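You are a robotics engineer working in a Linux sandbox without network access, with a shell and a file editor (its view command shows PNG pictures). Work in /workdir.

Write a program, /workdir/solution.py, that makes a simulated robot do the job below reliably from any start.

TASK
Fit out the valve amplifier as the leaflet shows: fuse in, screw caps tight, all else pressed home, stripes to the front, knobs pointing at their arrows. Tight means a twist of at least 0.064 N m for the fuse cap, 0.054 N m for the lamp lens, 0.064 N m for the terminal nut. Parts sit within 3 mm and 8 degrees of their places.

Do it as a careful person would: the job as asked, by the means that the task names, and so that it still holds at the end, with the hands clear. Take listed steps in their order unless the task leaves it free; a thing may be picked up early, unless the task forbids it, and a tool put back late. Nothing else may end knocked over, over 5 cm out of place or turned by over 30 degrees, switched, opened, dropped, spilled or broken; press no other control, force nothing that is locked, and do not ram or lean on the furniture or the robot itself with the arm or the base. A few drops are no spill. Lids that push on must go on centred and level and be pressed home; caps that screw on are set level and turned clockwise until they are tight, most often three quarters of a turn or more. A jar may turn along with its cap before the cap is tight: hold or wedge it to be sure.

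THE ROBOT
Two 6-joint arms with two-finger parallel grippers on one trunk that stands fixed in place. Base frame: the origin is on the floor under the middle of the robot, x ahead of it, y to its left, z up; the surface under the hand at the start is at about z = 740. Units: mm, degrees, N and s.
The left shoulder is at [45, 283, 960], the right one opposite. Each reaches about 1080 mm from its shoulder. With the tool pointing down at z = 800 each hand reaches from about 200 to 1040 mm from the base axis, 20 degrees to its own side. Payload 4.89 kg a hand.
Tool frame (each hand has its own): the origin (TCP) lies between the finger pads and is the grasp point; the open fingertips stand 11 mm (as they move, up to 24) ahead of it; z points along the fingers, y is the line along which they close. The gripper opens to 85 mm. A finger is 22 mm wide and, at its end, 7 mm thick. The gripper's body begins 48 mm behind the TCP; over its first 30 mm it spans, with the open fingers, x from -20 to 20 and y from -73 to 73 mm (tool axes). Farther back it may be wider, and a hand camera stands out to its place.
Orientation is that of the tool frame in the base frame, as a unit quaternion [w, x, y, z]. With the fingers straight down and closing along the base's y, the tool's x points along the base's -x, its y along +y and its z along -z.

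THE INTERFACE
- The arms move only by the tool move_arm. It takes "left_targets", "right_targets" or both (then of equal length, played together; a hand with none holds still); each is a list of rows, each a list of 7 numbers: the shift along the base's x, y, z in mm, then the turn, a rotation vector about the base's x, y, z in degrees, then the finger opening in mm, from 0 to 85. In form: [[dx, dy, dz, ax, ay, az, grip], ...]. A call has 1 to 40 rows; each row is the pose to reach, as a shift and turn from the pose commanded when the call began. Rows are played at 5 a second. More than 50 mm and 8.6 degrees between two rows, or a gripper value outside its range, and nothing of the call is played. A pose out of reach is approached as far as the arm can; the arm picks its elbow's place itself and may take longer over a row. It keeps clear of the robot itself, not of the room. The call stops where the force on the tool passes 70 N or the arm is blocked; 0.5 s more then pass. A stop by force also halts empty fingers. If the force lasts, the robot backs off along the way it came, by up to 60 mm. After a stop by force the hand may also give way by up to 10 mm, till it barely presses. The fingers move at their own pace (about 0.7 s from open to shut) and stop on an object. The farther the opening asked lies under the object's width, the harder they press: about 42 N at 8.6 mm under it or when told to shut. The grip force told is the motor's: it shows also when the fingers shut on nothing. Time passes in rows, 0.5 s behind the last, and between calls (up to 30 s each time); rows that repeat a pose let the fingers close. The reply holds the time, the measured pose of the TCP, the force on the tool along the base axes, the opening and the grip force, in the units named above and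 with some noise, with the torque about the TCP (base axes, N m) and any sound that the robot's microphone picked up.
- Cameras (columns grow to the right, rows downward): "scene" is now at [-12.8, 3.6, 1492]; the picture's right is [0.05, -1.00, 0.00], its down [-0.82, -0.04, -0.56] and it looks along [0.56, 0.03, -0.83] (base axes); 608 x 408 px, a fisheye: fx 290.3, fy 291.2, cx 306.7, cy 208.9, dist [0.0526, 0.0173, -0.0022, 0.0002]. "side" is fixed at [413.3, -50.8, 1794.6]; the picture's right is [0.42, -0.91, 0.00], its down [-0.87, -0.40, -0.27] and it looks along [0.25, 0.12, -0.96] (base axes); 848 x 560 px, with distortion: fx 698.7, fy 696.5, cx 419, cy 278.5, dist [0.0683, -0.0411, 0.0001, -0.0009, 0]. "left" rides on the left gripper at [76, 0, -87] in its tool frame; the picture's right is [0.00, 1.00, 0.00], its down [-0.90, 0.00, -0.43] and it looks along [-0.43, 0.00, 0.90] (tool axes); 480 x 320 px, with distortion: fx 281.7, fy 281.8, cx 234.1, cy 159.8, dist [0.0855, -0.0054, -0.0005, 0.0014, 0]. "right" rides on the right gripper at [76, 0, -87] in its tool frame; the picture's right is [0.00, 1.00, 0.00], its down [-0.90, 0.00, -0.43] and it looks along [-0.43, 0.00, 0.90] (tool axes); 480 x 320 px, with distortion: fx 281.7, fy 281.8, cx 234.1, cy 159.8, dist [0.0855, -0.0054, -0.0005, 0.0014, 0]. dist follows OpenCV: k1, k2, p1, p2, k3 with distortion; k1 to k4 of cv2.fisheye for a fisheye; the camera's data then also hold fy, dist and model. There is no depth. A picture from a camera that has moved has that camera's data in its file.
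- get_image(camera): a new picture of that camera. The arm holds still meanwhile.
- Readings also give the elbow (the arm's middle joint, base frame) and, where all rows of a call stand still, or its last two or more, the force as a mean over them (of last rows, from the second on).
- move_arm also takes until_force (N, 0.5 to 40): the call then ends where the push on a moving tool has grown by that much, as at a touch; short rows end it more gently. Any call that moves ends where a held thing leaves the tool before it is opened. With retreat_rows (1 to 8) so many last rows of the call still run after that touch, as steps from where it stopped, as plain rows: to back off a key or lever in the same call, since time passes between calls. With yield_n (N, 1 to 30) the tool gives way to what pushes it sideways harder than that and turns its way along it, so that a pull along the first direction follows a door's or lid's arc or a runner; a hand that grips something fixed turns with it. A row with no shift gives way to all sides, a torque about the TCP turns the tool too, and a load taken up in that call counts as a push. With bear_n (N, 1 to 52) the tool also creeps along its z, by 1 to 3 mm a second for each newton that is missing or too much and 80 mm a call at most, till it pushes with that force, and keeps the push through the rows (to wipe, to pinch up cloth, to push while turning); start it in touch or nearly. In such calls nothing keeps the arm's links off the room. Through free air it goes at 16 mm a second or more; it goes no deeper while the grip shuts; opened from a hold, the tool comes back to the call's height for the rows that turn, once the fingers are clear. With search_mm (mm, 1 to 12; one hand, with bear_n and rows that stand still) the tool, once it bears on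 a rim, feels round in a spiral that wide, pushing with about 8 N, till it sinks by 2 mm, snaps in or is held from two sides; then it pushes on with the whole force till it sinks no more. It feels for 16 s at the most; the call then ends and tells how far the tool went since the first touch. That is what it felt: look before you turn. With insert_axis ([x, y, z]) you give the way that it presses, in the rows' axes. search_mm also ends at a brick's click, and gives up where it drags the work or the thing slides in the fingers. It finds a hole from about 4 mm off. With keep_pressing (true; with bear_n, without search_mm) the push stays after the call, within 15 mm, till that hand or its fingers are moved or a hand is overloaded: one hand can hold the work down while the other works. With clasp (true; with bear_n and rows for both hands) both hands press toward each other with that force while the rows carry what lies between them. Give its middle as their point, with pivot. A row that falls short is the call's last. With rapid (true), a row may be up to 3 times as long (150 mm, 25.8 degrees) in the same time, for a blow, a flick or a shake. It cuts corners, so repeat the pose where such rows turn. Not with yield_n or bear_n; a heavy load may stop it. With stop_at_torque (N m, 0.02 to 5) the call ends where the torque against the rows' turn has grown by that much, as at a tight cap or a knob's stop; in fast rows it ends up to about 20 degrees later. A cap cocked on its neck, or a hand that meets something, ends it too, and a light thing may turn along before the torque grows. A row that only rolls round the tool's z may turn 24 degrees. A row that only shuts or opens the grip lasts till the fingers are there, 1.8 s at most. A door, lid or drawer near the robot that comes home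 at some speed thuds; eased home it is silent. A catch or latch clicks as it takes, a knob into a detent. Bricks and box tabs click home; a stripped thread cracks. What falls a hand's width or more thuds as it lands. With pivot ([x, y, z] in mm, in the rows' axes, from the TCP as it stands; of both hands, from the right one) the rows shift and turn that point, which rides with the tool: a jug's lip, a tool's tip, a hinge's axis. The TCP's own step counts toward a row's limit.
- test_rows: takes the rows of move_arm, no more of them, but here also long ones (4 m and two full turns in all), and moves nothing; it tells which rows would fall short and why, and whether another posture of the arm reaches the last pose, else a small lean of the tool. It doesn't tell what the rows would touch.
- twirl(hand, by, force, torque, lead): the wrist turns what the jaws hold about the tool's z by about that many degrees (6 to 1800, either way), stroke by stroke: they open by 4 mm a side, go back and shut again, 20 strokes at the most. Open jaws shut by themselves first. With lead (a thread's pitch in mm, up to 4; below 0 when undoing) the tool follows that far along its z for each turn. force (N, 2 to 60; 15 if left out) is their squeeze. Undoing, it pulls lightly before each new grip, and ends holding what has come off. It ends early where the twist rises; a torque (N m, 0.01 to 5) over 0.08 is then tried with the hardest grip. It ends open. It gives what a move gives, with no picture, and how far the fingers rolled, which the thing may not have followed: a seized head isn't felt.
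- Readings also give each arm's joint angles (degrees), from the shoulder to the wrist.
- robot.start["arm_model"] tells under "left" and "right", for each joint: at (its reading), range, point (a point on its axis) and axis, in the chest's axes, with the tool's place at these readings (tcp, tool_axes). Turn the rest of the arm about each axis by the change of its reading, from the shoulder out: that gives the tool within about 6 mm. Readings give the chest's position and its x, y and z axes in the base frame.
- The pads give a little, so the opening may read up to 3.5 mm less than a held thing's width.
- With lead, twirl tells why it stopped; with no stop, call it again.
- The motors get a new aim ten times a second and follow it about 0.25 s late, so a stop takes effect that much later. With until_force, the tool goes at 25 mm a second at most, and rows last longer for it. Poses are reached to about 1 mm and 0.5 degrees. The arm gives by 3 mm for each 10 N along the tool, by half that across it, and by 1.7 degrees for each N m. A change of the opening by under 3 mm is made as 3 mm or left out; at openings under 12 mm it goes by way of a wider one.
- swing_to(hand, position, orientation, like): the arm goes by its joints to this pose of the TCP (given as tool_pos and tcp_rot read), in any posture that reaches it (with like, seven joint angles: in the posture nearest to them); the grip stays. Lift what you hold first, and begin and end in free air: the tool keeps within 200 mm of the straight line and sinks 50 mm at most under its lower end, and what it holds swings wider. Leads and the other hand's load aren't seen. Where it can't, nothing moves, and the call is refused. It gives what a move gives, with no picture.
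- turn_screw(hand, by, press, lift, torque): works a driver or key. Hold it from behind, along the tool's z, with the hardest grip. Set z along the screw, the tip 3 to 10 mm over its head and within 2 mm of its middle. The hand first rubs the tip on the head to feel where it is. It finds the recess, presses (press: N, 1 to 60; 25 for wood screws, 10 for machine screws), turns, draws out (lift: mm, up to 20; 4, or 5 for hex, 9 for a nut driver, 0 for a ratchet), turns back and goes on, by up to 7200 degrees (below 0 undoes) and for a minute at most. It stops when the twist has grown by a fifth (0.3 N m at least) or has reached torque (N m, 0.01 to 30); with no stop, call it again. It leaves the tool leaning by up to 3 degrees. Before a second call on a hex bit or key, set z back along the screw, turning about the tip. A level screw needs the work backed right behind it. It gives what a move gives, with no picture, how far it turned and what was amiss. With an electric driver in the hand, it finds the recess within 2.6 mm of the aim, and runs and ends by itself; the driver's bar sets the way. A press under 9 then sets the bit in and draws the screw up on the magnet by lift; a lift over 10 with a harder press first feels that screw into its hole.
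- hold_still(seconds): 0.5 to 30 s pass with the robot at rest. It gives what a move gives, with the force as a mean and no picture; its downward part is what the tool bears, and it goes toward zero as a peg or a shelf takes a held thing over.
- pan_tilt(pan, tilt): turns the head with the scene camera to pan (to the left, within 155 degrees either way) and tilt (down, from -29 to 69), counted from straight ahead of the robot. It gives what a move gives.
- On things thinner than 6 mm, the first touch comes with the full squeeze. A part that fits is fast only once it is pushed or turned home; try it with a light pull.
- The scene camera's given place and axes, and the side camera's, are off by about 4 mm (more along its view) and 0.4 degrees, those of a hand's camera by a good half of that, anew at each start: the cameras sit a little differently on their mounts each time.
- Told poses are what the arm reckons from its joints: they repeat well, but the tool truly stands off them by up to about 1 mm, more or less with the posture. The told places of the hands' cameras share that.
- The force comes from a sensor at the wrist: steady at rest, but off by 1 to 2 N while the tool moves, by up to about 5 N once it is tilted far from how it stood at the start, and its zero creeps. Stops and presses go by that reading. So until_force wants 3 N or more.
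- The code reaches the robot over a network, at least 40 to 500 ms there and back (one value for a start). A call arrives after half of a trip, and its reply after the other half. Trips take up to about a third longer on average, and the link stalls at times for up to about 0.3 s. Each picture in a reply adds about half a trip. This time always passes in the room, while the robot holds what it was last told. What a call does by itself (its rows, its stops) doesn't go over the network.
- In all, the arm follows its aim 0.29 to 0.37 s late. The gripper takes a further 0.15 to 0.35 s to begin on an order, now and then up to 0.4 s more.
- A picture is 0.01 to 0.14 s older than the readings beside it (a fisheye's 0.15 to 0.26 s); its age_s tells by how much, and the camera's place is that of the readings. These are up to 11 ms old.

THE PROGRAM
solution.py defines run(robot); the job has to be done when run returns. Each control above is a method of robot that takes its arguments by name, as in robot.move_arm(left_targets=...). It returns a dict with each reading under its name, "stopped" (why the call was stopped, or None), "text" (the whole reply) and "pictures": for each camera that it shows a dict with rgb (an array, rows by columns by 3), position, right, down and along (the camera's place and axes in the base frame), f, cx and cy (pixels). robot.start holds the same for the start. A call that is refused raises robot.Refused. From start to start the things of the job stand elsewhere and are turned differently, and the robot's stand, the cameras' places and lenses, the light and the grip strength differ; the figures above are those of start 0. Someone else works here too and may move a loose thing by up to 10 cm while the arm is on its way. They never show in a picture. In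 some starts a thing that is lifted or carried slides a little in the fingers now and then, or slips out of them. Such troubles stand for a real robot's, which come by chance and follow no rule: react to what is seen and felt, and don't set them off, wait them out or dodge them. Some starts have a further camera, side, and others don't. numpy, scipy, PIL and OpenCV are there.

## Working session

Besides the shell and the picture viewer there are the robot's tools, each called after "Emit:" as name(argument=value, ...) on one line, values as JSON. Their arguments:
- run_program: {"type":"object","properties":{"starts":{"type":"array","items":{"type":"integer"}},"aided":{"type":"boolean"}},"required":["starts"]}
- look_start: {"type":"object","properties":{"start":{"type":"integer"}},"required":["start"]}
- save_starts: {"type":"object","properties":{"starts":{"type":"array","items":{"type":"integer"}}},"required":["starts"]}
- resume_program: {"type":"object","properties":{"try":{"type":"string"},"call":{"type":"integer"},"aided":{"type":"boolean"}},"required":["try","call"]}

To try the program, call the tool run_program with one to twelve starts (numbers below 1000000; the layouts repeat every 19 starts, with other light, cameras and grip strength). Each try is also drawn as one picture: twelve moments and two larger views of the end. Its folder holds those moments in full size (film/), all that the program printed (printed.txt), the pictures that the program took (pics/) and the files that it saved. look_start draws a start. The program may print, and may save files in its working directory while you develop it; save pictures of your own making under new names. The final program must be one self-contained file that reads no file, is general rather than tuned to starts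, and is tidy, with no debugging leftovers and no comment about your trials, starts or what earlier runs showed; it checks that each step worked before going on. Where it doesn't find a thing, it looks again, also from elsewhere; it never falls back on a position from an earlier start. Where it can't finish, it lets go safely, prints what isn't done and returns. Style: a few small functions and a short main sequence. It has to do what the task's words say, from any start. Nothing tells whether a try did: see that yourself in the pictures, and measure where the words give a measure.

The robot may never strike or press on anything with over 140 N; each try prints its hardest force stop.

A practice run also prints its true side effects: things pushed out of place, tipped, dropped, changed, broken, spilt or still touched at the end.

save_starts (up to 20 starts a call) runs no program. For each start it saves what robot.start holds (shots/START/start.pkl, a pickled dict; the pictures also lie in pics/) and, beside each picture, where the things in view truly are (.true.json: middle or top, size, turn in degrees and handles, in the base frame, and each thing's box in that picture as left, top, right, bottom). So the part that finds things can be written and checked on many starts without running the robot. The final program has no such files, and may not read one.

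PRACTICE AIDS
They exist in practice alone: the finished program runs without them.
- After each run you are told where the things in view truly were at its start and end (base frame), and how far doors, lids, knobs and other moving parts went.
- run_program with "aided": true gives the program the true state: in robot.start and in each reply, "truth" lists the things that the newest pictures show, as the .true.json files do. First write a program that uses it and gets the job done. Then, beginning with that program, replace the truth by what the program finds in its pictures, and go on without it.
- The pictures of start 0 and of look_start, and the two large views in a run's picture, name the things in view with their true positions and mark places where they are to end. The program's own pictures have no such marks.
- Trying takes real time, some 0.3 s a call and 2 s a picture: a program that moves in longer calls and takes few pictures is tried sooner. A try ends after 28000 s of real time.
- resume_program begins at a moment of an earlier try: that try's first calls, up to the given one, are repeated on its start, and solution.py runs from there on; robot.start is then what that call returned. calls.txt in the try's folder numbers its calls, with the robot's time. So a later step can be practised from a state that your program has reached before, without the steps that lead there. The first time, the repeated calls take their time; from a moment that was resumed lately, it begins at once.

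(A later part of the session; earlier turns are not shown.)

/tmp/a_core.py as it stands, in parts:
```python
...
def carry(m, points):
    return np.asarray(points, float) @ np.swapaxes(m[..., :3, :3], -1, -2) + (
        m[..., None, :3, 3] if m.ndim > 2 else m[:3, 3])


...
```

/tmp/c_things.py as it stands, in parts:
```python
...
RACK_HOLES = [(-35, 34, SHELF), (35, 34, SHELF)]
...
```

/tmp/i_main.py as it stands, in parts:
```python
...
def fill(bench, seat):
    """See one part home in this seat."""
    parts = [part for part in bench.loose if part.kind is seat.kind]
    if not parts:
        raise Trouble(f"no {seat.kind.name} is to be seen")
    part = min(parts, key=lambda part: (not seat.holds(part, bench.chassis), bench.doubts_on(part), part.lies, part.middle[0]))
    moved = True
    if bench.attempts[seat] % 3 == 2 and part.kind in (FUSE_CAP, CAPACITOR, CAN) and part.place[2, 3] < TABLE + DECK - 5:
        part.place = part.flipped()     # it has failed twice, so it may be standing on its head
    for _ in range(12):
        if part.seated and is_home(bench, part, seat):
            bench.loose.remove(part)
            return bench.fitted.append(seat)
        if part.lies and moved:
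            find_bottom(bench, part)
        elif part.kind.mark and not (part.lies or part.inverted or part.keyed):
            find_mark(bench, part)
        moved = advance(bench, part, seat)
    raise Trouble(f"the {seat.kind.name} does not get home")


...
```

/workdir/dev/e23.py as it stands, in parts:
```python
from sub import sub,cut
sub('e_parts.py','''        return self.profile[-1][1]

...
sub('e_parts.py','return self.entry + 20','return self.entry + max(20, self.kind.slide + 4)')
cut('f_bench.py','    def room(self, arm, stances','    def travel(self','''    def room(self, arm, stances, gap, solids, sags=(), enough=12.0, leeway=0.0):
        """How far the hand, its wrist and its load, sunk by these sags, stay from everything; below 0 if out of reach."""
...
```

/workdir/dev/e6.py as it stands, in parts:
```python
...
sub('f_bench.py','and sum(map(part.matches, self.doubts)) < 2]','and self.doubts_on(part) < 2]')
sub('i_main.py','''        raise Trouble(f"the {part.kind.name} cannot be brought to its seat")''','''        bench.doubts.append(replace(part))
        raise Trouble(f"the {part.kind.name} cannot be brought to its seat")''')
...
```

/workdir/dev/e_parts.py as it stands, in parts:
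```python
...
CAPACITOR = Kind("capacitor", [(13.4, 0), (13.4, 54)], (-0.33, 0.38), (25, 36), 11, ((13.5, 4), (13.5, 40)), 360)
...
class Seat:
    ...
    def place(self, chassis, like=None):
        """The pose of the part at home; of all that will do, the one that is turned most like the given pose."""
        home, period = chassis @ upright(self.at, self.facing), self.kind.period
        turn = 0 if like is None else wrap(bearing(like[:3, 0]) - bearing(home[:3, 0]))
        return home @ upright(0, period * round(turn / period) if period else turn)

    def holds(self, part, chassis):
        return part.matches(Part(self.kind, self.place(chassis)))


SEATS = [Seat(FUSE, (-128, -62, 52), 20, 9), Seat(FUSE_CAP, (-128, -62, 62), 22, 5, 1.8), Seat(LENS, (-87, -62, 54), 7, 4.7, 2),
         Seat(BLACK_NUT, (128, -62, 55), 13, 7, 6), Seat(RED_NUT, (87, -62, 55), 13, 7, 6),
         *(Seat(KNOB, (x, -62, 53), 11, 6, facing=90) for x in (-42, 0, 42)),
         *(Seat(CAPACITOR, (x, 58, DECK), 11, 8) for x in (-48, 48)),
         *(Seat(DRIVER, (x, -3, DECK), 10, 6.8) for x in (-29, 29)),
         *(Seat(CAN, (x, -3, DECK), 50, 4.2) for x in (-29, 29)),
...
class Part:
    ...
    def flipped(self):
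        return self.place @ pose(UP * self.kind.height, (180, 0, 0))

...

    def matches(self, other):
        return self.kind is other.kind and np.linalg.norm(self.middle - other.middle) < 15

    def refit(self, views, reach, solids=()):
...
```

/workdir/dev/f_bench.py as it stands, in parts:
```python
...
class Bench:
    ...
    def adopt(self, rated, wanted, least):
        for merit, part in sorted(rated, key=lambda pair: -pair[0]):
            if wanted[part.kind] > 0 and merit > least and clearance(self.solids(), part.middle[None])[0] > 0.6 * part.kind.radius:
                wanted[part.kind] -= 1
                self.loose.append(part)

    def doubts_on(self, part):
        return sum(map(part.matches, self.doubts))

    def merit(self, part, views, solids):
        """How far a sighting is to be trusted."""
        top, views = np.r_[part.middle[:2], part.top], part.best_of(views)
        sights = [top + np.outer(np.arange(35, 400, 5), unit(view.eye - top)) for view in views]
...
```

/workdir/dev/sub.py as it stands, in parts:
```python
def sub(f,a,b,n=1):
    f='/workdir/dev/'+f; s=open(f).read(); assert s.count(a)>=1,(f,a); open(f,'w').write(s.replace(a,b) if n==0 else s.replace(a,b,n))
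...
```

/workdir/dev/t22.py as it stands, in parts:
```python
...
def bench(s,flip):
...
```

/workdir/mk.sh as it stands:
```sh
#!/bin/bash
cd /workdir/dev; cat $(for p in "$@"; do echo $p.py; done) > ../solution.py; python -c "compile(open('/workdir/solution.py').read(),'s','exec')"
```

```bash
cd /workdir; grep -v "merit\|end_shade\|last reply" runs/045_start231/log.txt | awk '/=========== 8/{p=1} p' | cut -c1-210 | head -150
```

```text
 490   1471  fill =========== 8 capacitor real 1091 cpu 70
 490   1471   find_bottom 
 497   1486    refit -> capacitor [495.9 204.6 753.4] L93 q0.52 | err [  1.9 -11.4  -0.6] yaw -177 tilt 90 n178
 497   1486    refit -> capacitor [495.9 204.6 753.4] L93 q0.52 | err [  1.9 -11.4  -0.6] yaw -177 tilt 90 n178
 497   1486    refit -> capacitor [495.9 204.6 753.4] L93 q0.52 | err [  1.9 -11.4  -0.6] yaw -177 tilt 90 n178
 497   1486    pattern -> -0.19
 497   1486    pattern -> 0.157
 497   1486   find_bottom -> capacitor [495.2 215.6 753.4] L-87 q0.69 | err [ 1.2 -0.4 -0.6] yaw -177 tilt 90
 497   1486   take_hold left [495.6 209.5 768.6  93.4  25. ] w27 o34 c22.2 to [531.9 373.5 760. ]
 505   1508    refit -> capacitor [494.5 217.3 753.4] L-87 q0.60 | err [ 0.5  1.3 -0.6] yaw -177 tilt 90 n88
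 505   1508    refit -> capacitor [494.5 217.3 753.4] L-87 q0.60 | err [ 0.5  1.3 -0.6] yaw -177 tilt 90 n88
 505   1508    refit -> capacitor [494.5 217.3 753.4] L-87 q0.60 | err [ 0.5  1.3 -0.6] yaw -177 tilt 90 n88
 509   1515   set_down [523.8 385.9 788.7 123.4 -65. ]
 510   1517    heard thud
 511   1518    STOP stopped in row 1 (left hand): the held thing left the tool; the commanded pose is now the measured one
 511   1518  TROUBLE the capacitor left the fingers ['run', 'fill_all', 'fill', 'advance', 'set_down', 'travel', 'glide', 'play', 'play', 'follow']
 511   1518  let_go 
 512   1520  survey 
 566   1599  survey -> chassis [639.8  94.8] -90.0 rack [567.6 340.1] 0.7 cloud 56603 capacitor 491,237 0.69*0.69; capacitor 831,359L 0.35*0.63; can 518,-256L 0.38*0.51; can 416,-157L 0.35*0.51
 566   1599  fill =========== 8 capacitor real 1187 cpu 83
 566   1599   find_mark 
 569   1612    refit -> capacitor [492.3 236.4 761.5] S0 q0.60 | err [  1.3  -0.6 -10.5] dyaw 20 tilt 180 n89
 569   1612    mark_in -> 0.14 159.6
 571   1618    refit -> capacitor [491.6 236.1 761.5] S0 q0.69 | err [  0.6  -0.9 -10.5] dyaw 20 tilt 180 n70
 571   1618    mark_in -> 0.00 -180.0
 574   1627    refit -> capacitor [491.8 235.8 761.5] S0 q0.65 | err [  0.8  -1.2 -10.5] dyaw 20 tilt 180 n75
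 574   1627    mark_in -> 0.15 157.9
 577   1634    refit -> capacitor [491.5 236.9 761.5] S0 q0.61 | err [  0.5  -0.1 -10.5] dyaw 20 tilt 180 n89
 577   1634    mark_in -> 0.06 -6.0
 579   1640    refit -> capacitor [492.5 235.7 761.5] S0 q0.59 | err [  1.5  -1.3 -10.5] dyaw 20 tilt 180 n89
 579   1640    mark_in -> 0.82 160.3
 579   1640   take_hold right [492.5 235.7 788.7 385.3   0. ] w27 o41 c7.3 to [697.7 142.8 790. ]
 583   1650    refit -> capacitor [492.5 236.2 761.5] S160 q0.57 | err [  1.5  -0.8 -10.5] dyaw -180 tilt 180 n78
 583   1650    mark_in -> 0.36 1.0
 586   1657   install 
 590   1662    mark_in -> 0.15 -0.2
 590   1662    refit_chassis -> [ 0.7 -0.9  0.6] 0.2 q0.85 n190 err [ 0.5 -1.1] HELD capacitor [697.6 143.1 852.9] S-180 q0.69 | err [  0.6   0.1 -11.1] dyaw -180 tilt 180 gap 26.4
 592   1669    sink -> -0.7 F9 [699.7 142.4 838.   45.3   0. ] [1.1, -0.5, -2.0]
 593   1673    sink -> -0.7 F18 [699.6 142.4 838.   45.3  -0.1] [1.6, -0.2, -0.8]
 595   1676   press 
 598   1683    sink -> 10.7 F25 [697.5 143.4 878.6  45.3  -0.3] [-0.1, 0.3, 0.8]
 599   1684   press 
 601   1690    sink -> 10.9 F36 [698.4 143.2 878.8  44.9   0.3] [0.3, -0.7, 0.9]
 602   1691   is_home -> False capacitor [698.3 142.1 823. ] S-180 q0.69 | err [  1.3  -0.9 -41. ] dyaw -180 tilt 180
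 602   1691   take_hold right [698.3 142.1 850.2  45.2   0. ] w27 o41 c8.9 to [697.7 142.8 790. ]
 605   1698    refit -> capacitor [694.4 138.6 823. ] S-180 q0.39 | err [-4.6 -4.4  1. ] dyaw -180 tilt 180 n75
 605   1698    mark_in -> 0.22 10.9
 605   1698   take_hold right [694.4 138.6 850.2  45.2   0. ] w27 o41 c7.3 to [697.7 142.8 790. ]
 607   1703    refit -> capacitor [694.2 138.3 823. ] S-180 q0.40 | err [-4.8 -4.7  1. ] dyaw -180 tilt 180 n78
 607   1703    mark_in -> 0.18 10.8
 610   1711   install 
 612   1712    mark_in -> 0.20 4.3
 612   1712    refit_chassis -> [ 1.1 -0.9  0.9] 0.2 q0.84 n191 err [ 0.9 -1.2] HELD capacitor [697.5 143.4 853.8] S180 q0.69 | err [-3.5 -4.6  0.8] dyaw 180 tilt 179 gap 26.4
 614   1718    sink -> 10.6 F9 [698.  142.2 850.9  45.4   0.1] [0.9, -0.5, -1.3]
 617   1722    is_caught -> False 0.4 [ 0.  -1.1 -2.2] [ 0.2 -0.3 -2.5]
 618   1740    search r [701.2, 142.5, 850.9] [-0.2, 1.3, 4.8]  [[3.1, -0.1, 0.0]]
 621   1747    sink -> 10.6 F9 [698.8 142.2 850.9  45.2   0.3] [0.5, -0.3, -0.5]
 624   1751    is_caught -> False 0.2 [ 0.9 -0.4 -1.8] [ 0.2 -0.8 -2.2]
 625   1768    search r [693.2, 143.1, 850.8] [1.6, -3.2, 5.8]  [[-6.2, 0.7, -0.1]]
 628   1775    sink -> 10.7 F9 [698.3 141.9 851.   52.2   0.5] [0.4, -0.1, 0.0]
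 631   1780    is_caught -> False 0.6 [ 1.  -0.3 -1.7] [ 0.1 -0.5 -1.9]
 632   1797    search r [700.5, 141.7, 850.7] [-0.4, 1.9, 5.7]  [[2.4, -0.1, 0.0]]
 635   1805    sink -> 10.6 F9 [698.9 142.3 850.9  38.3   0.2] [0.7, -0.6, -0.7]
 638   1809    is_caught -> False 0.2 [ 0.7 -0.2 -2.4] [ 0.2 -0.4 -2.6]
 639   1826    search r [702.1, 141.9, 851.0] [1.2, 1.4, 5.2]  [[3.0, -0.6, -0.1]]
 640   1828  TROUBLE the capacitor does not go in ['run', 'fill_all', 'fill', 'advance', 'install', 'lower_into']
 640   1828  let_go 
 641   1830   set_down [694.1 138.1 850.9  45.2   0. ]
 644   1837    sink -> 0.1 F5 [694.  138.9 851.   44.9   0.1] [0.9, -0.7, -0.4]
 647   1841  survey 
 702   1921  survey -> chassis [639.8  94.7] -90.0 rack [567.5 340. ] 0.8 cloud 56603 capacitor 694,139 0.69*0.69; capacitor 831,359L 0.34*0.64; can 518,-256L 0.38*0.50; can 415,-157L 0.35*0.51
 702   1921  fill =========== 8 capacitor real 1470 cpu 109
 702   1921   find_mark 
 705   1933    refit -> capacitor [688.1 139.2 823. ] S-180 q0.40 | err [-8.9 -4.8  1. ] dyaw -180 tilt 180 n89
 705   1933    mark_in -> 0.60 -3.2
 705   1933   take_hold right [688.1 139.2 850.2 312.    0. ] w27 o41 c7.9 to [697.8 142.7 790. ]
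 708   1942    refit -> capacitor [681.4 133.7 823. ] S177 q0.19 | err [-15.6 -10.3   1. ] dyaw 177 tilt 180 n72
 713   1949    refit -> capacitor [687.6 140.  823. ] S177 q0.19 | err [-9.4 -4.   1. ] dyaw 177 tilt 180 n47
 713   1949  TROUBLE the capacitor is not where it was seen ['run', 'fill_all', 'fill', 'advance', 'take_hold', 'locate']
 713   1949  let_go 
 714   1952  survey 
 767   2030  survey -> chassis [639.7  94.7] -90.0 rack [567.5 339.8] 0.8 cloud 56603 capacitor 688,139 0.69*0.69; capacitor 831,359L 0.35*0.66; can 518,-256L 0.37*0.49; can 416,-157L 0.34*0.52
 767   2030  fill =========== 8 capacitor real 1568 cpu 122
 767   2030   find_bottom 
 776   2058    refit -> capacitor [834.2 362.5 753.4] L-131 q0.56 | err [ 7.2  6.5 -0.6] yaw -41 tilt 90 n178
 776   2058    refit -> capacitor [834.2 362.5 753.4] L-131 q0.56 | err [ 7.2  6.5 -0.6] yaw -41 tilt 90 n178
 776   2058    refit -> capacitor [834.2 362.5 753.4] L-131 q0.56 | err [ 7.2  6.5 -0.6] yaw -41 tilt 90 n178
 776   2058    pattern -> -0.07
 776   2058    pattern -> 0.181
 776   2058   find_bottom -> capacitor [826.9 354.3 753.4] L49 q0.66 | err [-0.1 -1.7 -0.6] yaw -41 tilt 90
 776   2058   take_hold left [831.  358.8 768.6 228.6  25. ] w27 o41 c16.2 to [532.  373.4 760. ]
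 782   2072    refit -> capacitor [826.1 354.1 753.4] L48 q0.71 | err [-0.9 -1.9 -0.6] yaw -41 tilt 90 n88
 782   2072    refit -> capacitor [826.1 354.1 753.4] L49 q0.71 | err [-0.9 -1.9 -0.6] yaw -41 tilt 90 n88
 782   2072    refit -> capacitor [826.1 354.1 753.4] L48 q0.71 | err [-0.9 -1.9 -0.6] yaw -41 tilt 90 n88
 786   2080   set_down [535.1 388.6 787.5  78.6 -65. ]
 792   2098    sink -> -1.9 F5 [535.4 388.3 785.6  78.5 -65. ] [0.9, 2.0, -2.8]
 795   2103   find_mark 
 800   2112    refit -> capacitor [532.4 372.9 781.5] S-101 q0.67 | err [ 0.4 -0.1  0.5] dyaw 60 tilt 0 n89
 800   2112    mark_in -> 0.58 -58.7
 802   2115    refit -> capacitor [532.1 373.2 781.5] S-160 q0.68 | err [0.1 0.2 0.5] dyaw 1 tilt 0 n89
 802   2115    mark_in -> 0.70 -0.2
 802   2115   take_hold left [532.1 373.2 808.7  49.6   0. ] w27 o41 c13.1 to [697.7 142.7 790. ]
 805   2122    refit -> capacitor [532.3 372.9 781.5] S-160 q0.65 | err [ 0.3 -0.1  0.5] dyaw 1 tilt 0 n78
 805   2122    mark_in -> 0.57 0.5
 808   2129   install 
 813   2136    mark_in -> 0.27 4.6
 813   2136    refit_chassis -> [ 0.3 -0.   0.1] 0.0 q0.88 n158 err [ 0.  -0.4] HELD capacitor [699.2 141.9 853.1] S180 q0.66 | err [  1.2  -0.1 -22.9] dyaw -3 tilt 0 gap 26.4
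 816   2141    sink -> 35.8 F9 [699.2 142.3 874.6  30.   -0.3] [-1.9, -0.8, 2.8]
 819   2145    is_caught -> False -0.1 [ 0.  -0.4 -0.2] [ 0.3 -0.4 -1.5]
 820   2162    search l [699.8, 145.1, 875.1] [-1.5, -2.0, 6.0]  [[0.3, 2.2, 0.4]]
 824   2168    sink -> 36.0 F9 [699.  142.7 874.8  30.   -0.1] [0.0, -0.2, -1.1]
 827   2172    is_caught -> False 0.3 [ 0.5  0.1 -1.8] [-0.1  0.1 -2.4]
 828   2189    search l [697.4, 137.1, 875.8] [-0.6, 0.5, 5.7]  [[-1.8, -5.3, 1.0]]
 832   2194    sink -> 36.0 F9 [698.2 142.6 874.8  37.2  -0.1] [0.5, -0.1, -0.4]
 835   2199    is_caught -> False 0.1 [-0.6 -0.2 -1.9] [-0.3  0.1 -1.9]
 836   2216    search l [697.3, 144.1, 874.7] [0.8, -1.7, 6.0]  [[-0.9, 1.5, 0.1]]
 839   2221    sink -> 36.0 F9 [699.3 142.7 874.8  23.3   0.2] [0.0, -0.9, -1.0]
 842   2225    is_caught -> False 1.3 [ 0.2 -0.7 -1.3] [-0.2  0.5 -2.7]
 843   2242    search l [697.6, 143.0, 874.7] [0.8, 0.8, 6.9]  [[-1.5, 0.0, 0.2]]
 844   2244  TROUBLE the capacitor does not go in ['run', 'fill_all', 'fill', 'advance', 'install', 'lower_into']
 844   2244  let_go 
 845   2245   set_down [532.6 373.3 808.7  50.1  -0. ]
 850   2258    sink -> -6.3 F5 [532.8 373.3 802.4  50.   -0.4] [-0.1, -1.2, -1.0]
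 853   2262    is_caught -> False 0.6 [-0.4 -0.7 -1.4] [-0.5  0.1 -2.8]
 856   2271    sink -> -7.0 F5 [530.8 374.3 801.7  50.1   0.2] [-0.3, -0.6, -1.2]
 859   2275    is_caught -> False 0.1 [-0.2  0.2 -1. ] [-0.3  0.2 -2.4]
 862   2283    sink -> -6.5 F5 [534.9 372.2 802.2  50.1  -0.2] [0.3, 0.1, -2.0]
 865   2288    is_caught -> False -0.6 [-0.3 -0.3 -1.7] [-0.2 -1.1 -2. ]
 868   2296    sink -> -6.9 F5 [533.9 375.  801.8  50.1   0. ] [-0.4, 0.3, -1.0]
 871   2301    is_caught -> False 0.4 [-0.1 -0.8 -1.8] [-0.1 -0.2 -1.4]
 874   2309    sink -> -6.4 F5 [531.9 372.  802.3  50.1   0.3] [-0.3, -0.2, -1.6]
 877   2314    is_caught -> False -0.1 [-0.6  0.  -1.4] [-0.6 -0.1 -0.7]
 880   2322    sink -> -6.6 F5 [532.1 376.2 802.1  50.1   0.3] [0.3, -0.4, -2.1]
 883   2326    is_caught -> False -0.0 [ 0.6  0.2 -2.2] [-0.1 -0.7 -1.6]
 886   2335    sink -> -6.0 F5 [536.  373.4 802.7  50.6   0.3] [-0.5, 0.0, -0.8]
 889   2339    is_caught -> False -0.9 [-0.2  0.3 -1.7] [ 0.1 -0.8 -2.4]
 892   2348    sink -> -6.3 F5 [529.8 373.4 802.4  49.9   0.4] [-0.1, -0.7, -2.0]
 895   2352    is_caught -> False 0.1 [-0.4 -0.1 -2.6] [-0.4  0.  -2.3]
 898   2361    sink -> -7.1 F5 [533.2 370.1 801.6  49.9   0.3] [-0.4, -0.5, -2.0]
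 901   2365    is_caught -> False 0.1 [-0.2  0.2 -2.5] [-0.2  0.3 -2.5]
 904   2374    sink -> -6.6 F5 [536.1 376.4 802.1  50.3  -0.3] [-0.6, -0.3, -1.0]
 907   2378    is_caught -> False 0.5 [-0.2 -0.8 -2.3] [-0.8 -0.7 -1.9]
 910   2386    sink -> -6.8 F5 [530.8 370.  801.9  49.8   0.1] [-0.7, -0.2, -1.5]
 913   2391    is_caught -> False 0.7 [ 0.5 -0.3 -1.6] [-0.4 -0.3 -2.1]
 916   2399    sink -> -6.4 F5 [534.  377.5 802.3  50.3   0.1] [-0.8, -0.9, -2.1]
 919   2404    is_caught -> False -0.4 [-0.5  0.  -2.1] [ 0.3  0.4 -2.3]
 922   2412    sink -> -6.8 F5 [537.  375.4 801.9  49.8   0.5] [-0.1, -0.8, -1.9]
 925   2417    is_caught -> False 1.1 [ 0.5 -0.7 -1.2] [-0.3  0.  -2.1]
 928   2425    sink -> -6.6 F5 [528.7 371.4 802.1  50.3  -0.3] [-0.4, -0.8, -1.4]
 931   2429    is_caught -> False 0.0 [-0.6 -0.6 -1.7] [ 0.2  0.4 -2.5]
```

```bash
cd /workdir/dev; mkdir -p bak45; cp [a-i]_*.py z_dev.py bak45/; cat sub.py; cat ../all.sh; cat > e24.py <<'EOF'
from sub import sub,cut
sub('f_bench.py','''                wanted[part.kind] -= 1
                self.loose.append(part)
''','''                wanted[part.kind] -= 1
                self.loose.append(part)
                if part.kind is CAPACITOR and not part.lies and not self.is_over_holes(part):
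                    part.place = part.flipped()     # it cannot stand on its pins

    def is_over_holes(self, part):
        holes = [*carry(self.rack, RACK_HOLES), *carry(self.chassis, [seat.at for seat in SEATS if seat.kind is part.kind])]
        return np.linalg.norm(holes - part.place[:3, 3], axis=1).min() < 12
''')
sub('e_parts.py','''    def holds(self, part, chassis):
        return part.matches(Part(self.kind, self.place(chassis)))
''','''    def holds(self, part, chassis, within=15):
        return part.matches(Part(self.kind, self.place(chassis)), within)
''')
sub('e_parts.py','''    def matches(self, other):
        return self.kind is other.kind and np.linalg.norm(self.middle - other.middle) < 15
''','''    def matches(self, other, within=15):
        return self.kind is other.kind and np.linalg.norm(self.middle - other.middle) < within
''')
sub('i_main.py','''(not seat.holds(part, bench.chassis), bench''','''(not seat.holds(part, bench.chassis, 30), bench''')
EOF
python e24.py; cd ..; ./all.sh z_dev; grep -n "^51[0-9]\|^ *51[0-9] " runs/045_start231/calls.txt | cut -c1-150; ls runs/045_start231 | head -30
```

```text
def sub(f,a,b,n=1):
    f='/workdir/dev/'+f; s=open(f).read(); assert s.count(a)>=1,(f,a); open(f,'w').write(s.replace(a,b) if n==0 else s.replace(a,b,n))
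def cut(f,a,b,new):
    f='/workdir/dev/'+f; s=open(f).read(); i=s.index(a); j=s.index(b,i) if b else len(s); open(f,'w').write(s[:i]+new+s[j:])
#!/bin/bash
/workdir/mk.sh a_core b_solid c_things d_arm e_parts f_bench g_plan h_skills i_main "$@"
510:510 1517.0 s move_arm
511:511 1517.5 s move_arm
512:512 1520.1 s move_arm
513:513 1521.2 s move_arm
514:514 1525.0 s move_arm
515:515 1527.7 s move_arm
516:516 1528.7 s move_arm
517:517 1530.6 s move_arm
518:518 1530.8 s get_image
519:519 1532.6 s move_arm
calls.txt
film
film.png
log.txt
pics
printed.txt
solution.py
state1066.pkl
state1137.pkl
state1208.pkl
state1277.pkl
state134.pkl
state1351.pkl
state1421.pkl
state156.pkl
state212.pkl
state251.pkl
state325.pkl
state394.pkl
state426.pkl
state454.pkl
state490.pkl
state566.pkl
state702.pkl
state767.pkl
state995.pkl
views.pkl
```

```bash
cd /workdir; echo '{"troubles":10,"state":"/workdir/runs/045_start231/state566.pkl","shifts":[0]}' > dev/cfg.json; head -3 runs/045_start231/calls.txt; sed -n 564,568p runs/045_start231/calls.txt
```

```text
1 3.0 s move_arm
2 7.0 s move_arm
3 9.6 s move_arm
564 1597.2 s move_arm
565 1598.7 s move_arm
566 1598.9 s get_image
567 1610.5 s move_arm
568 1612.2 s move_arm
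```

Emit:
resume_program(try="045_start231", call=566, aided=true)

```text
start 231: the program ran to its end; ended at 2524 s after 416 calls; force stops 0; side effects: none; picture: runs/046_start231/film.png
truly, at the start (base frame, mm): amplifier chassis middle [640.0, 95.0, 793.0], turned -90.0 degrees; cartridge fuse middle [462.0, 373.0, 760.0], turned 91.0 degrees; output valve middle [673.0, 308.0, 807.0], turned 91.0 degrees; output valve middle [672.0, 376.0, 807.0], turned 91.0 degrees; rectifier valve middle [603.0, 307.0, 796.0], turned 91.0 degrees; driver valve middle [463.0, 305.0, 780.0], turned 91.0 degrees; driver valve middle [533.0, 306.0, 780.0], turned 91.0 degrees; filter capacitor middle [494.0, 216.0, 754.0], turned -177.0 degrees; filter capacitor middle [827.0, 356.0, 754.0], turned -41.0 degrees; screening can middle [415.0, -157.0, 755.0], turned -67.0 degrees; screening can middle [518.0, -256.0, 755.0], turned 153.0 degrees; pointer knob middle [664.0, -114.0, 748.0], turned -102.0 degrees; pointer knob middle [766.0, -187.0, 748.0], turned -118.0 degrees; pointer knob middle [681.0, -159.0, 748.0], turned -71.0 degrees; fuse cap middle [608.0, -113.0, 749.0], turned -124.0 degrees; lamp lens middle [494.0, -67.0, 749.0], turned -86.0 degrees
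truly, at the end (base frame, mm): amplifier chassis middle [640.0, 95.0, 793.0], turned -90.0 degrees; cartridge fuse middle [578.0, 223.0, 808.0], turned 120.0 degrees; output valve middle [637.0, 7.0, 837.0], turned 90.0 degrees; output valve middle [637.0, 183.0, 837.0], turned 90.0 degrees; rectifier valve middle [698.0, 95.0, 826.0], turned 90.0 degrees; driver valve middle [637.0, 124.0, 810.0], turned -90.0 degrees; driver valve middle [637.0, 66.0, 810.0], turned 90.0 degrees; filter capacitor middle [698.0, 143.0, 812.0], turned 90.0 degrees; filter capacitor middle [698.0, 47.0, 812.0], turned 90.0 degrees; screening can middle [637.0, 124.0, 819.0], turned 180.0 degrees; screening can middle [637.0, 66.0, 819.0], turned -119.0 degrees; pointer knob middle [578.0, 137.0, 801.0], turned -89.0 degrees; pointer knob middle [578.0, 53.0, 801.0], turned -90.0 degrees; pointer knob middle [578.0, 95.0, 801.0], turned -91.0 degrees; fuse cap middle [578.0, 223.0, 815.0], turned -121.0 degrees; lamp lens middle [578.0, 182.0, 803.0], turned -122.0 degrees
The amplifier is fitted out.
```

```bash
cd /workdir; ls runs | tail -3; grep -v "merit\|end_shade\|last reply" runs/046_start231/log.txt | cut -c1-210 | head -60; cat dev/cfg.json
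```

```text
045_start230
045_start231
046_start231
 566      0  survey 
 619   1678  survey -> chassis [639.7  94.7] -90.0 rack [567.5 340. ] 0.8 cloud 56603 capacitor 831,359L 0.35*0.66; capacitor 491,237 0.66*0.68; can 518,-256L 0.37*0.49; can 415,-157L 0.34*0.49
 619   1678  fill =========== 8 capacitor real 872 cpu 9
 619   1678   take_hold right [481.5 227.  790.7  45.   35. ] w27 o41 c17.9 to [457.  -46.1 753.4]
 624   1705    refit -> capacitor [492.4 236.7 772.5] S0 q0.65 | err [ 1.4 -0.3  0.5] dyaw 20 tilt 180 n89
 628   1714   set_down [456.3 -43.6 767.9 -75.  -55. ]
 633   1725    sink -> 5.6 F4 [456.5 -44.3 767.5 -75.  -55. ] [3.3, 0.8, -0.5]
 635   1732   find_bottom 
 642   1748    refit -> capacitor [450.3 -26.7 753.4] L105 q0.47 | err [ 0.3 -0.7 -0.6] yaw -165 tilt 90 n178
 642   1748    refit -> capacitor [450.3 -26.5 753.4] L105 q0.47 | err [ 0.3 -0.5 -0.6] yaw -165 tilt 90 n178
 642   1748    refit -> capacitor [450.3 -26.7 753.4] L105 q0.47 | err [ 0.3 -0.7 -0.6] yaw -165 tilt 90 n178
 642   1748    pattern -> 0.263
 642   1748    pattern -> -0.18
 642   1748   find_bottom -> capacitor [450.3 -26.7 753.4] L105 q0.68 | err [ 0.3 -0.7 -0.6] yaw -165 tilt 90
 642   1748   take_hold right [444.4  -5.3 765.1 105.3 -55. ] w27 o41 c11.4 to [532.1 373.5 760. ]
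 646   1765    refit -> capacitor [450.  -27.3 753.4] L105 q0.64 | err [-0.  -1.3 -0.6] yaw -165 tilt 90 n89
 646   1765    refit -> capacitor [450.  -27.3 753.4] L105 q0.64 | err [-0.  -1.3 -0.6] yaw -165 tilt 90 n89
 646   1765    refit -> capacitor [450.  -27.3 753.4] L105 q0.64 | err [-0.  -1.3 -0.6] yaw -165 tilt 90 n89
 649   1773   set_down [526.8 364.2 803.   60.3  35. ]
 655   1786    sink -> 12.6 F5 [526.4 364.9 815.6  60.   35.6] [2.2, 0.4, 0.3]
 658   1790    is_caught -> False 0.9 [ 2.3  0.8 -1.3] [ 1.4  1.1 -0.3]
 661   1797    sink -> 12.5 F5 [525.3 364.8 815.5  60.4  35.1] [1.3, 0.8, 1.0]
 664   1802    is_caught -> False 0.3 [ 1.8  0.3 -0.9] [ 1.1 -0.4 -0.7]
 667   1809    sink -> 2.0 F5 [528.3 363.7 805.   60.6  35. ] [1.4, -0.5, 0.9]
 669   1813   find_mark 
 672   1816    refit -> capacitor [535.3 375.6 781.5] S105 q0.63 | err [ 1.3 -0.4  0.5] dyaw 162 tilt 0 n89
 672   1816    mark_in -> 0.06 -162.3
 679   1835    refit -> capacitor [534.3 376.2 781.5] S105 q0.60 | err [0.3 0.2 0.5] dyaw 162 tilt 0 n86
 679   1835    mark_in -> 0.52 -162.1
 681   1838    refit -> capacitor [534.2 375.9 781.5] S-57 q0.67 | err [ 0.2 -0.1  0.5] dyaw 0 tilt 0 n89
 681   1838    mark_in -> 0.74 -0.5
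 681   1838   take_hold left [534.2 375.9 808.7  77.7   0. ] w27 o41 c7.6 to [697.7 142.7 790. ]
 684   1844    refit -> capacitor [534.1 375.8 781.5] S-57 q0.66 | err [ 0.1 -0.2  0.5] dyaw -0 tilt 0 n78
 684   1844    mark_in -> 0.56 -0.7
 688   1853   install 
 692   1860    mark_in -> 0.09 -0.9
 692   1860    refit_chassis -> [ 0.2 -0.1 -0. ] -0.0 q0.89 n161 err [-0.1 -0.5] HELD capacitor [697.6 142.6 853.5] S-180 q0.68 | err [-0.4 -0.4  0.5] dyaw -1 tilt 0 gap 26.4
 694   1867    sink -> 5.3 F9 [697.6 142.6 844.  -45.   -0.1] [-0.6, -0.5, -2.6]
 695   1871    heard snap
 695   1871    sink -> 0.1 F18 [697.8 143.2 838.8 -45.    0. ] [-1.4, 0.3, -0.6]
 697   1874   press 
 700   1882    sink -> -0.3 F25 [698.2 142.8 867.6 -45.   -0.2] [-0.5, 0.7, 0.0]
 701   1883   is_home -> True capacitor [697.9 142.5 811.5] S-180 q0.68 | err [ -0.1  -0.5 -41.5] dyaw -1 tilt 0
 701   1883  fill =========== 9 capacitor real 995 cpu 35
 701   1883   find_bottom 
 710   1899    refit -> capacitor [827.2 354.7 753.4] L49 q0.61 | err [ 0.2 -1.3 -0.6] yaw -41 tilt 90 n178
 710   1899    refit -> capacitor [827.2 354.7 753.4] L49 q0.60 | err [ 0.2 -1.3 -0.6] yaw -41 tilt 90 n178
 710   1899    refit -> capacitor [827.2 354.7 753.4] L49 q0.61 | err [ 0.2 -1.3 -0.6] yaw -41 tilt 90 n178
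 710   1899    pattern -> 0.176
 710   1899    pattern -> -0.07
 710   1899   find_bottom -> capacitor [827.2 354.7 753.4] L49 q0.66 | err [ 0.2 -1.3 -0.6] yaw -41 tilt 90
 710   1899   take_hold left [831.2 359.3 768.6 228.7  25. ] w27 o41 c16.2 to [532.1 373.5 760. ]
 714   1908    refit -> capacitor [826.8 354.8 753.4] L49 q0.73 | err [-0.2 -1.2 -0.6] yaw -41 tilt 90 n88
 714   1908    refit -> capacitor [826.7 354.7 753.4] L49 q0.73 | err [-0.3 -1.3 -0.6] yaw -41 tilt 90 n88
 714   1908    refit -> capacitor [826.8 354.8 753.4] L49 q0.73 | err [-0.2 -1.2 -0.6] yaw -41 tilt 90 n88
 717   1915   set_down [538.6 386.7 788.   63.7 -65. ]
 723   1932    sink -> -0.4 F5 [537.8 386.5 787.6  63.5 -64.9] [1.6, 1.3, -1.8]
 725   1936   find_mark 
 730   1945    refit -> capacitor [531.6 373.4 781.5] S-116 q0.68 | err [-0.4 -0.6  0.5] dyaw 60 tilt 0 n89
 730   1945    mark_in -> 0.28 -55.6
{"troubles":10,"state":"/workdir/runs/045_start231/state566.pkl","shifts":[0]}
```

```bash
cd /workdir; echo '{"troubles":10}' > dev/cfg.json; ./all.sh; cp solution.py dev/final_v2.py; ./all.sh z_dev
```

```text
(no output)
```

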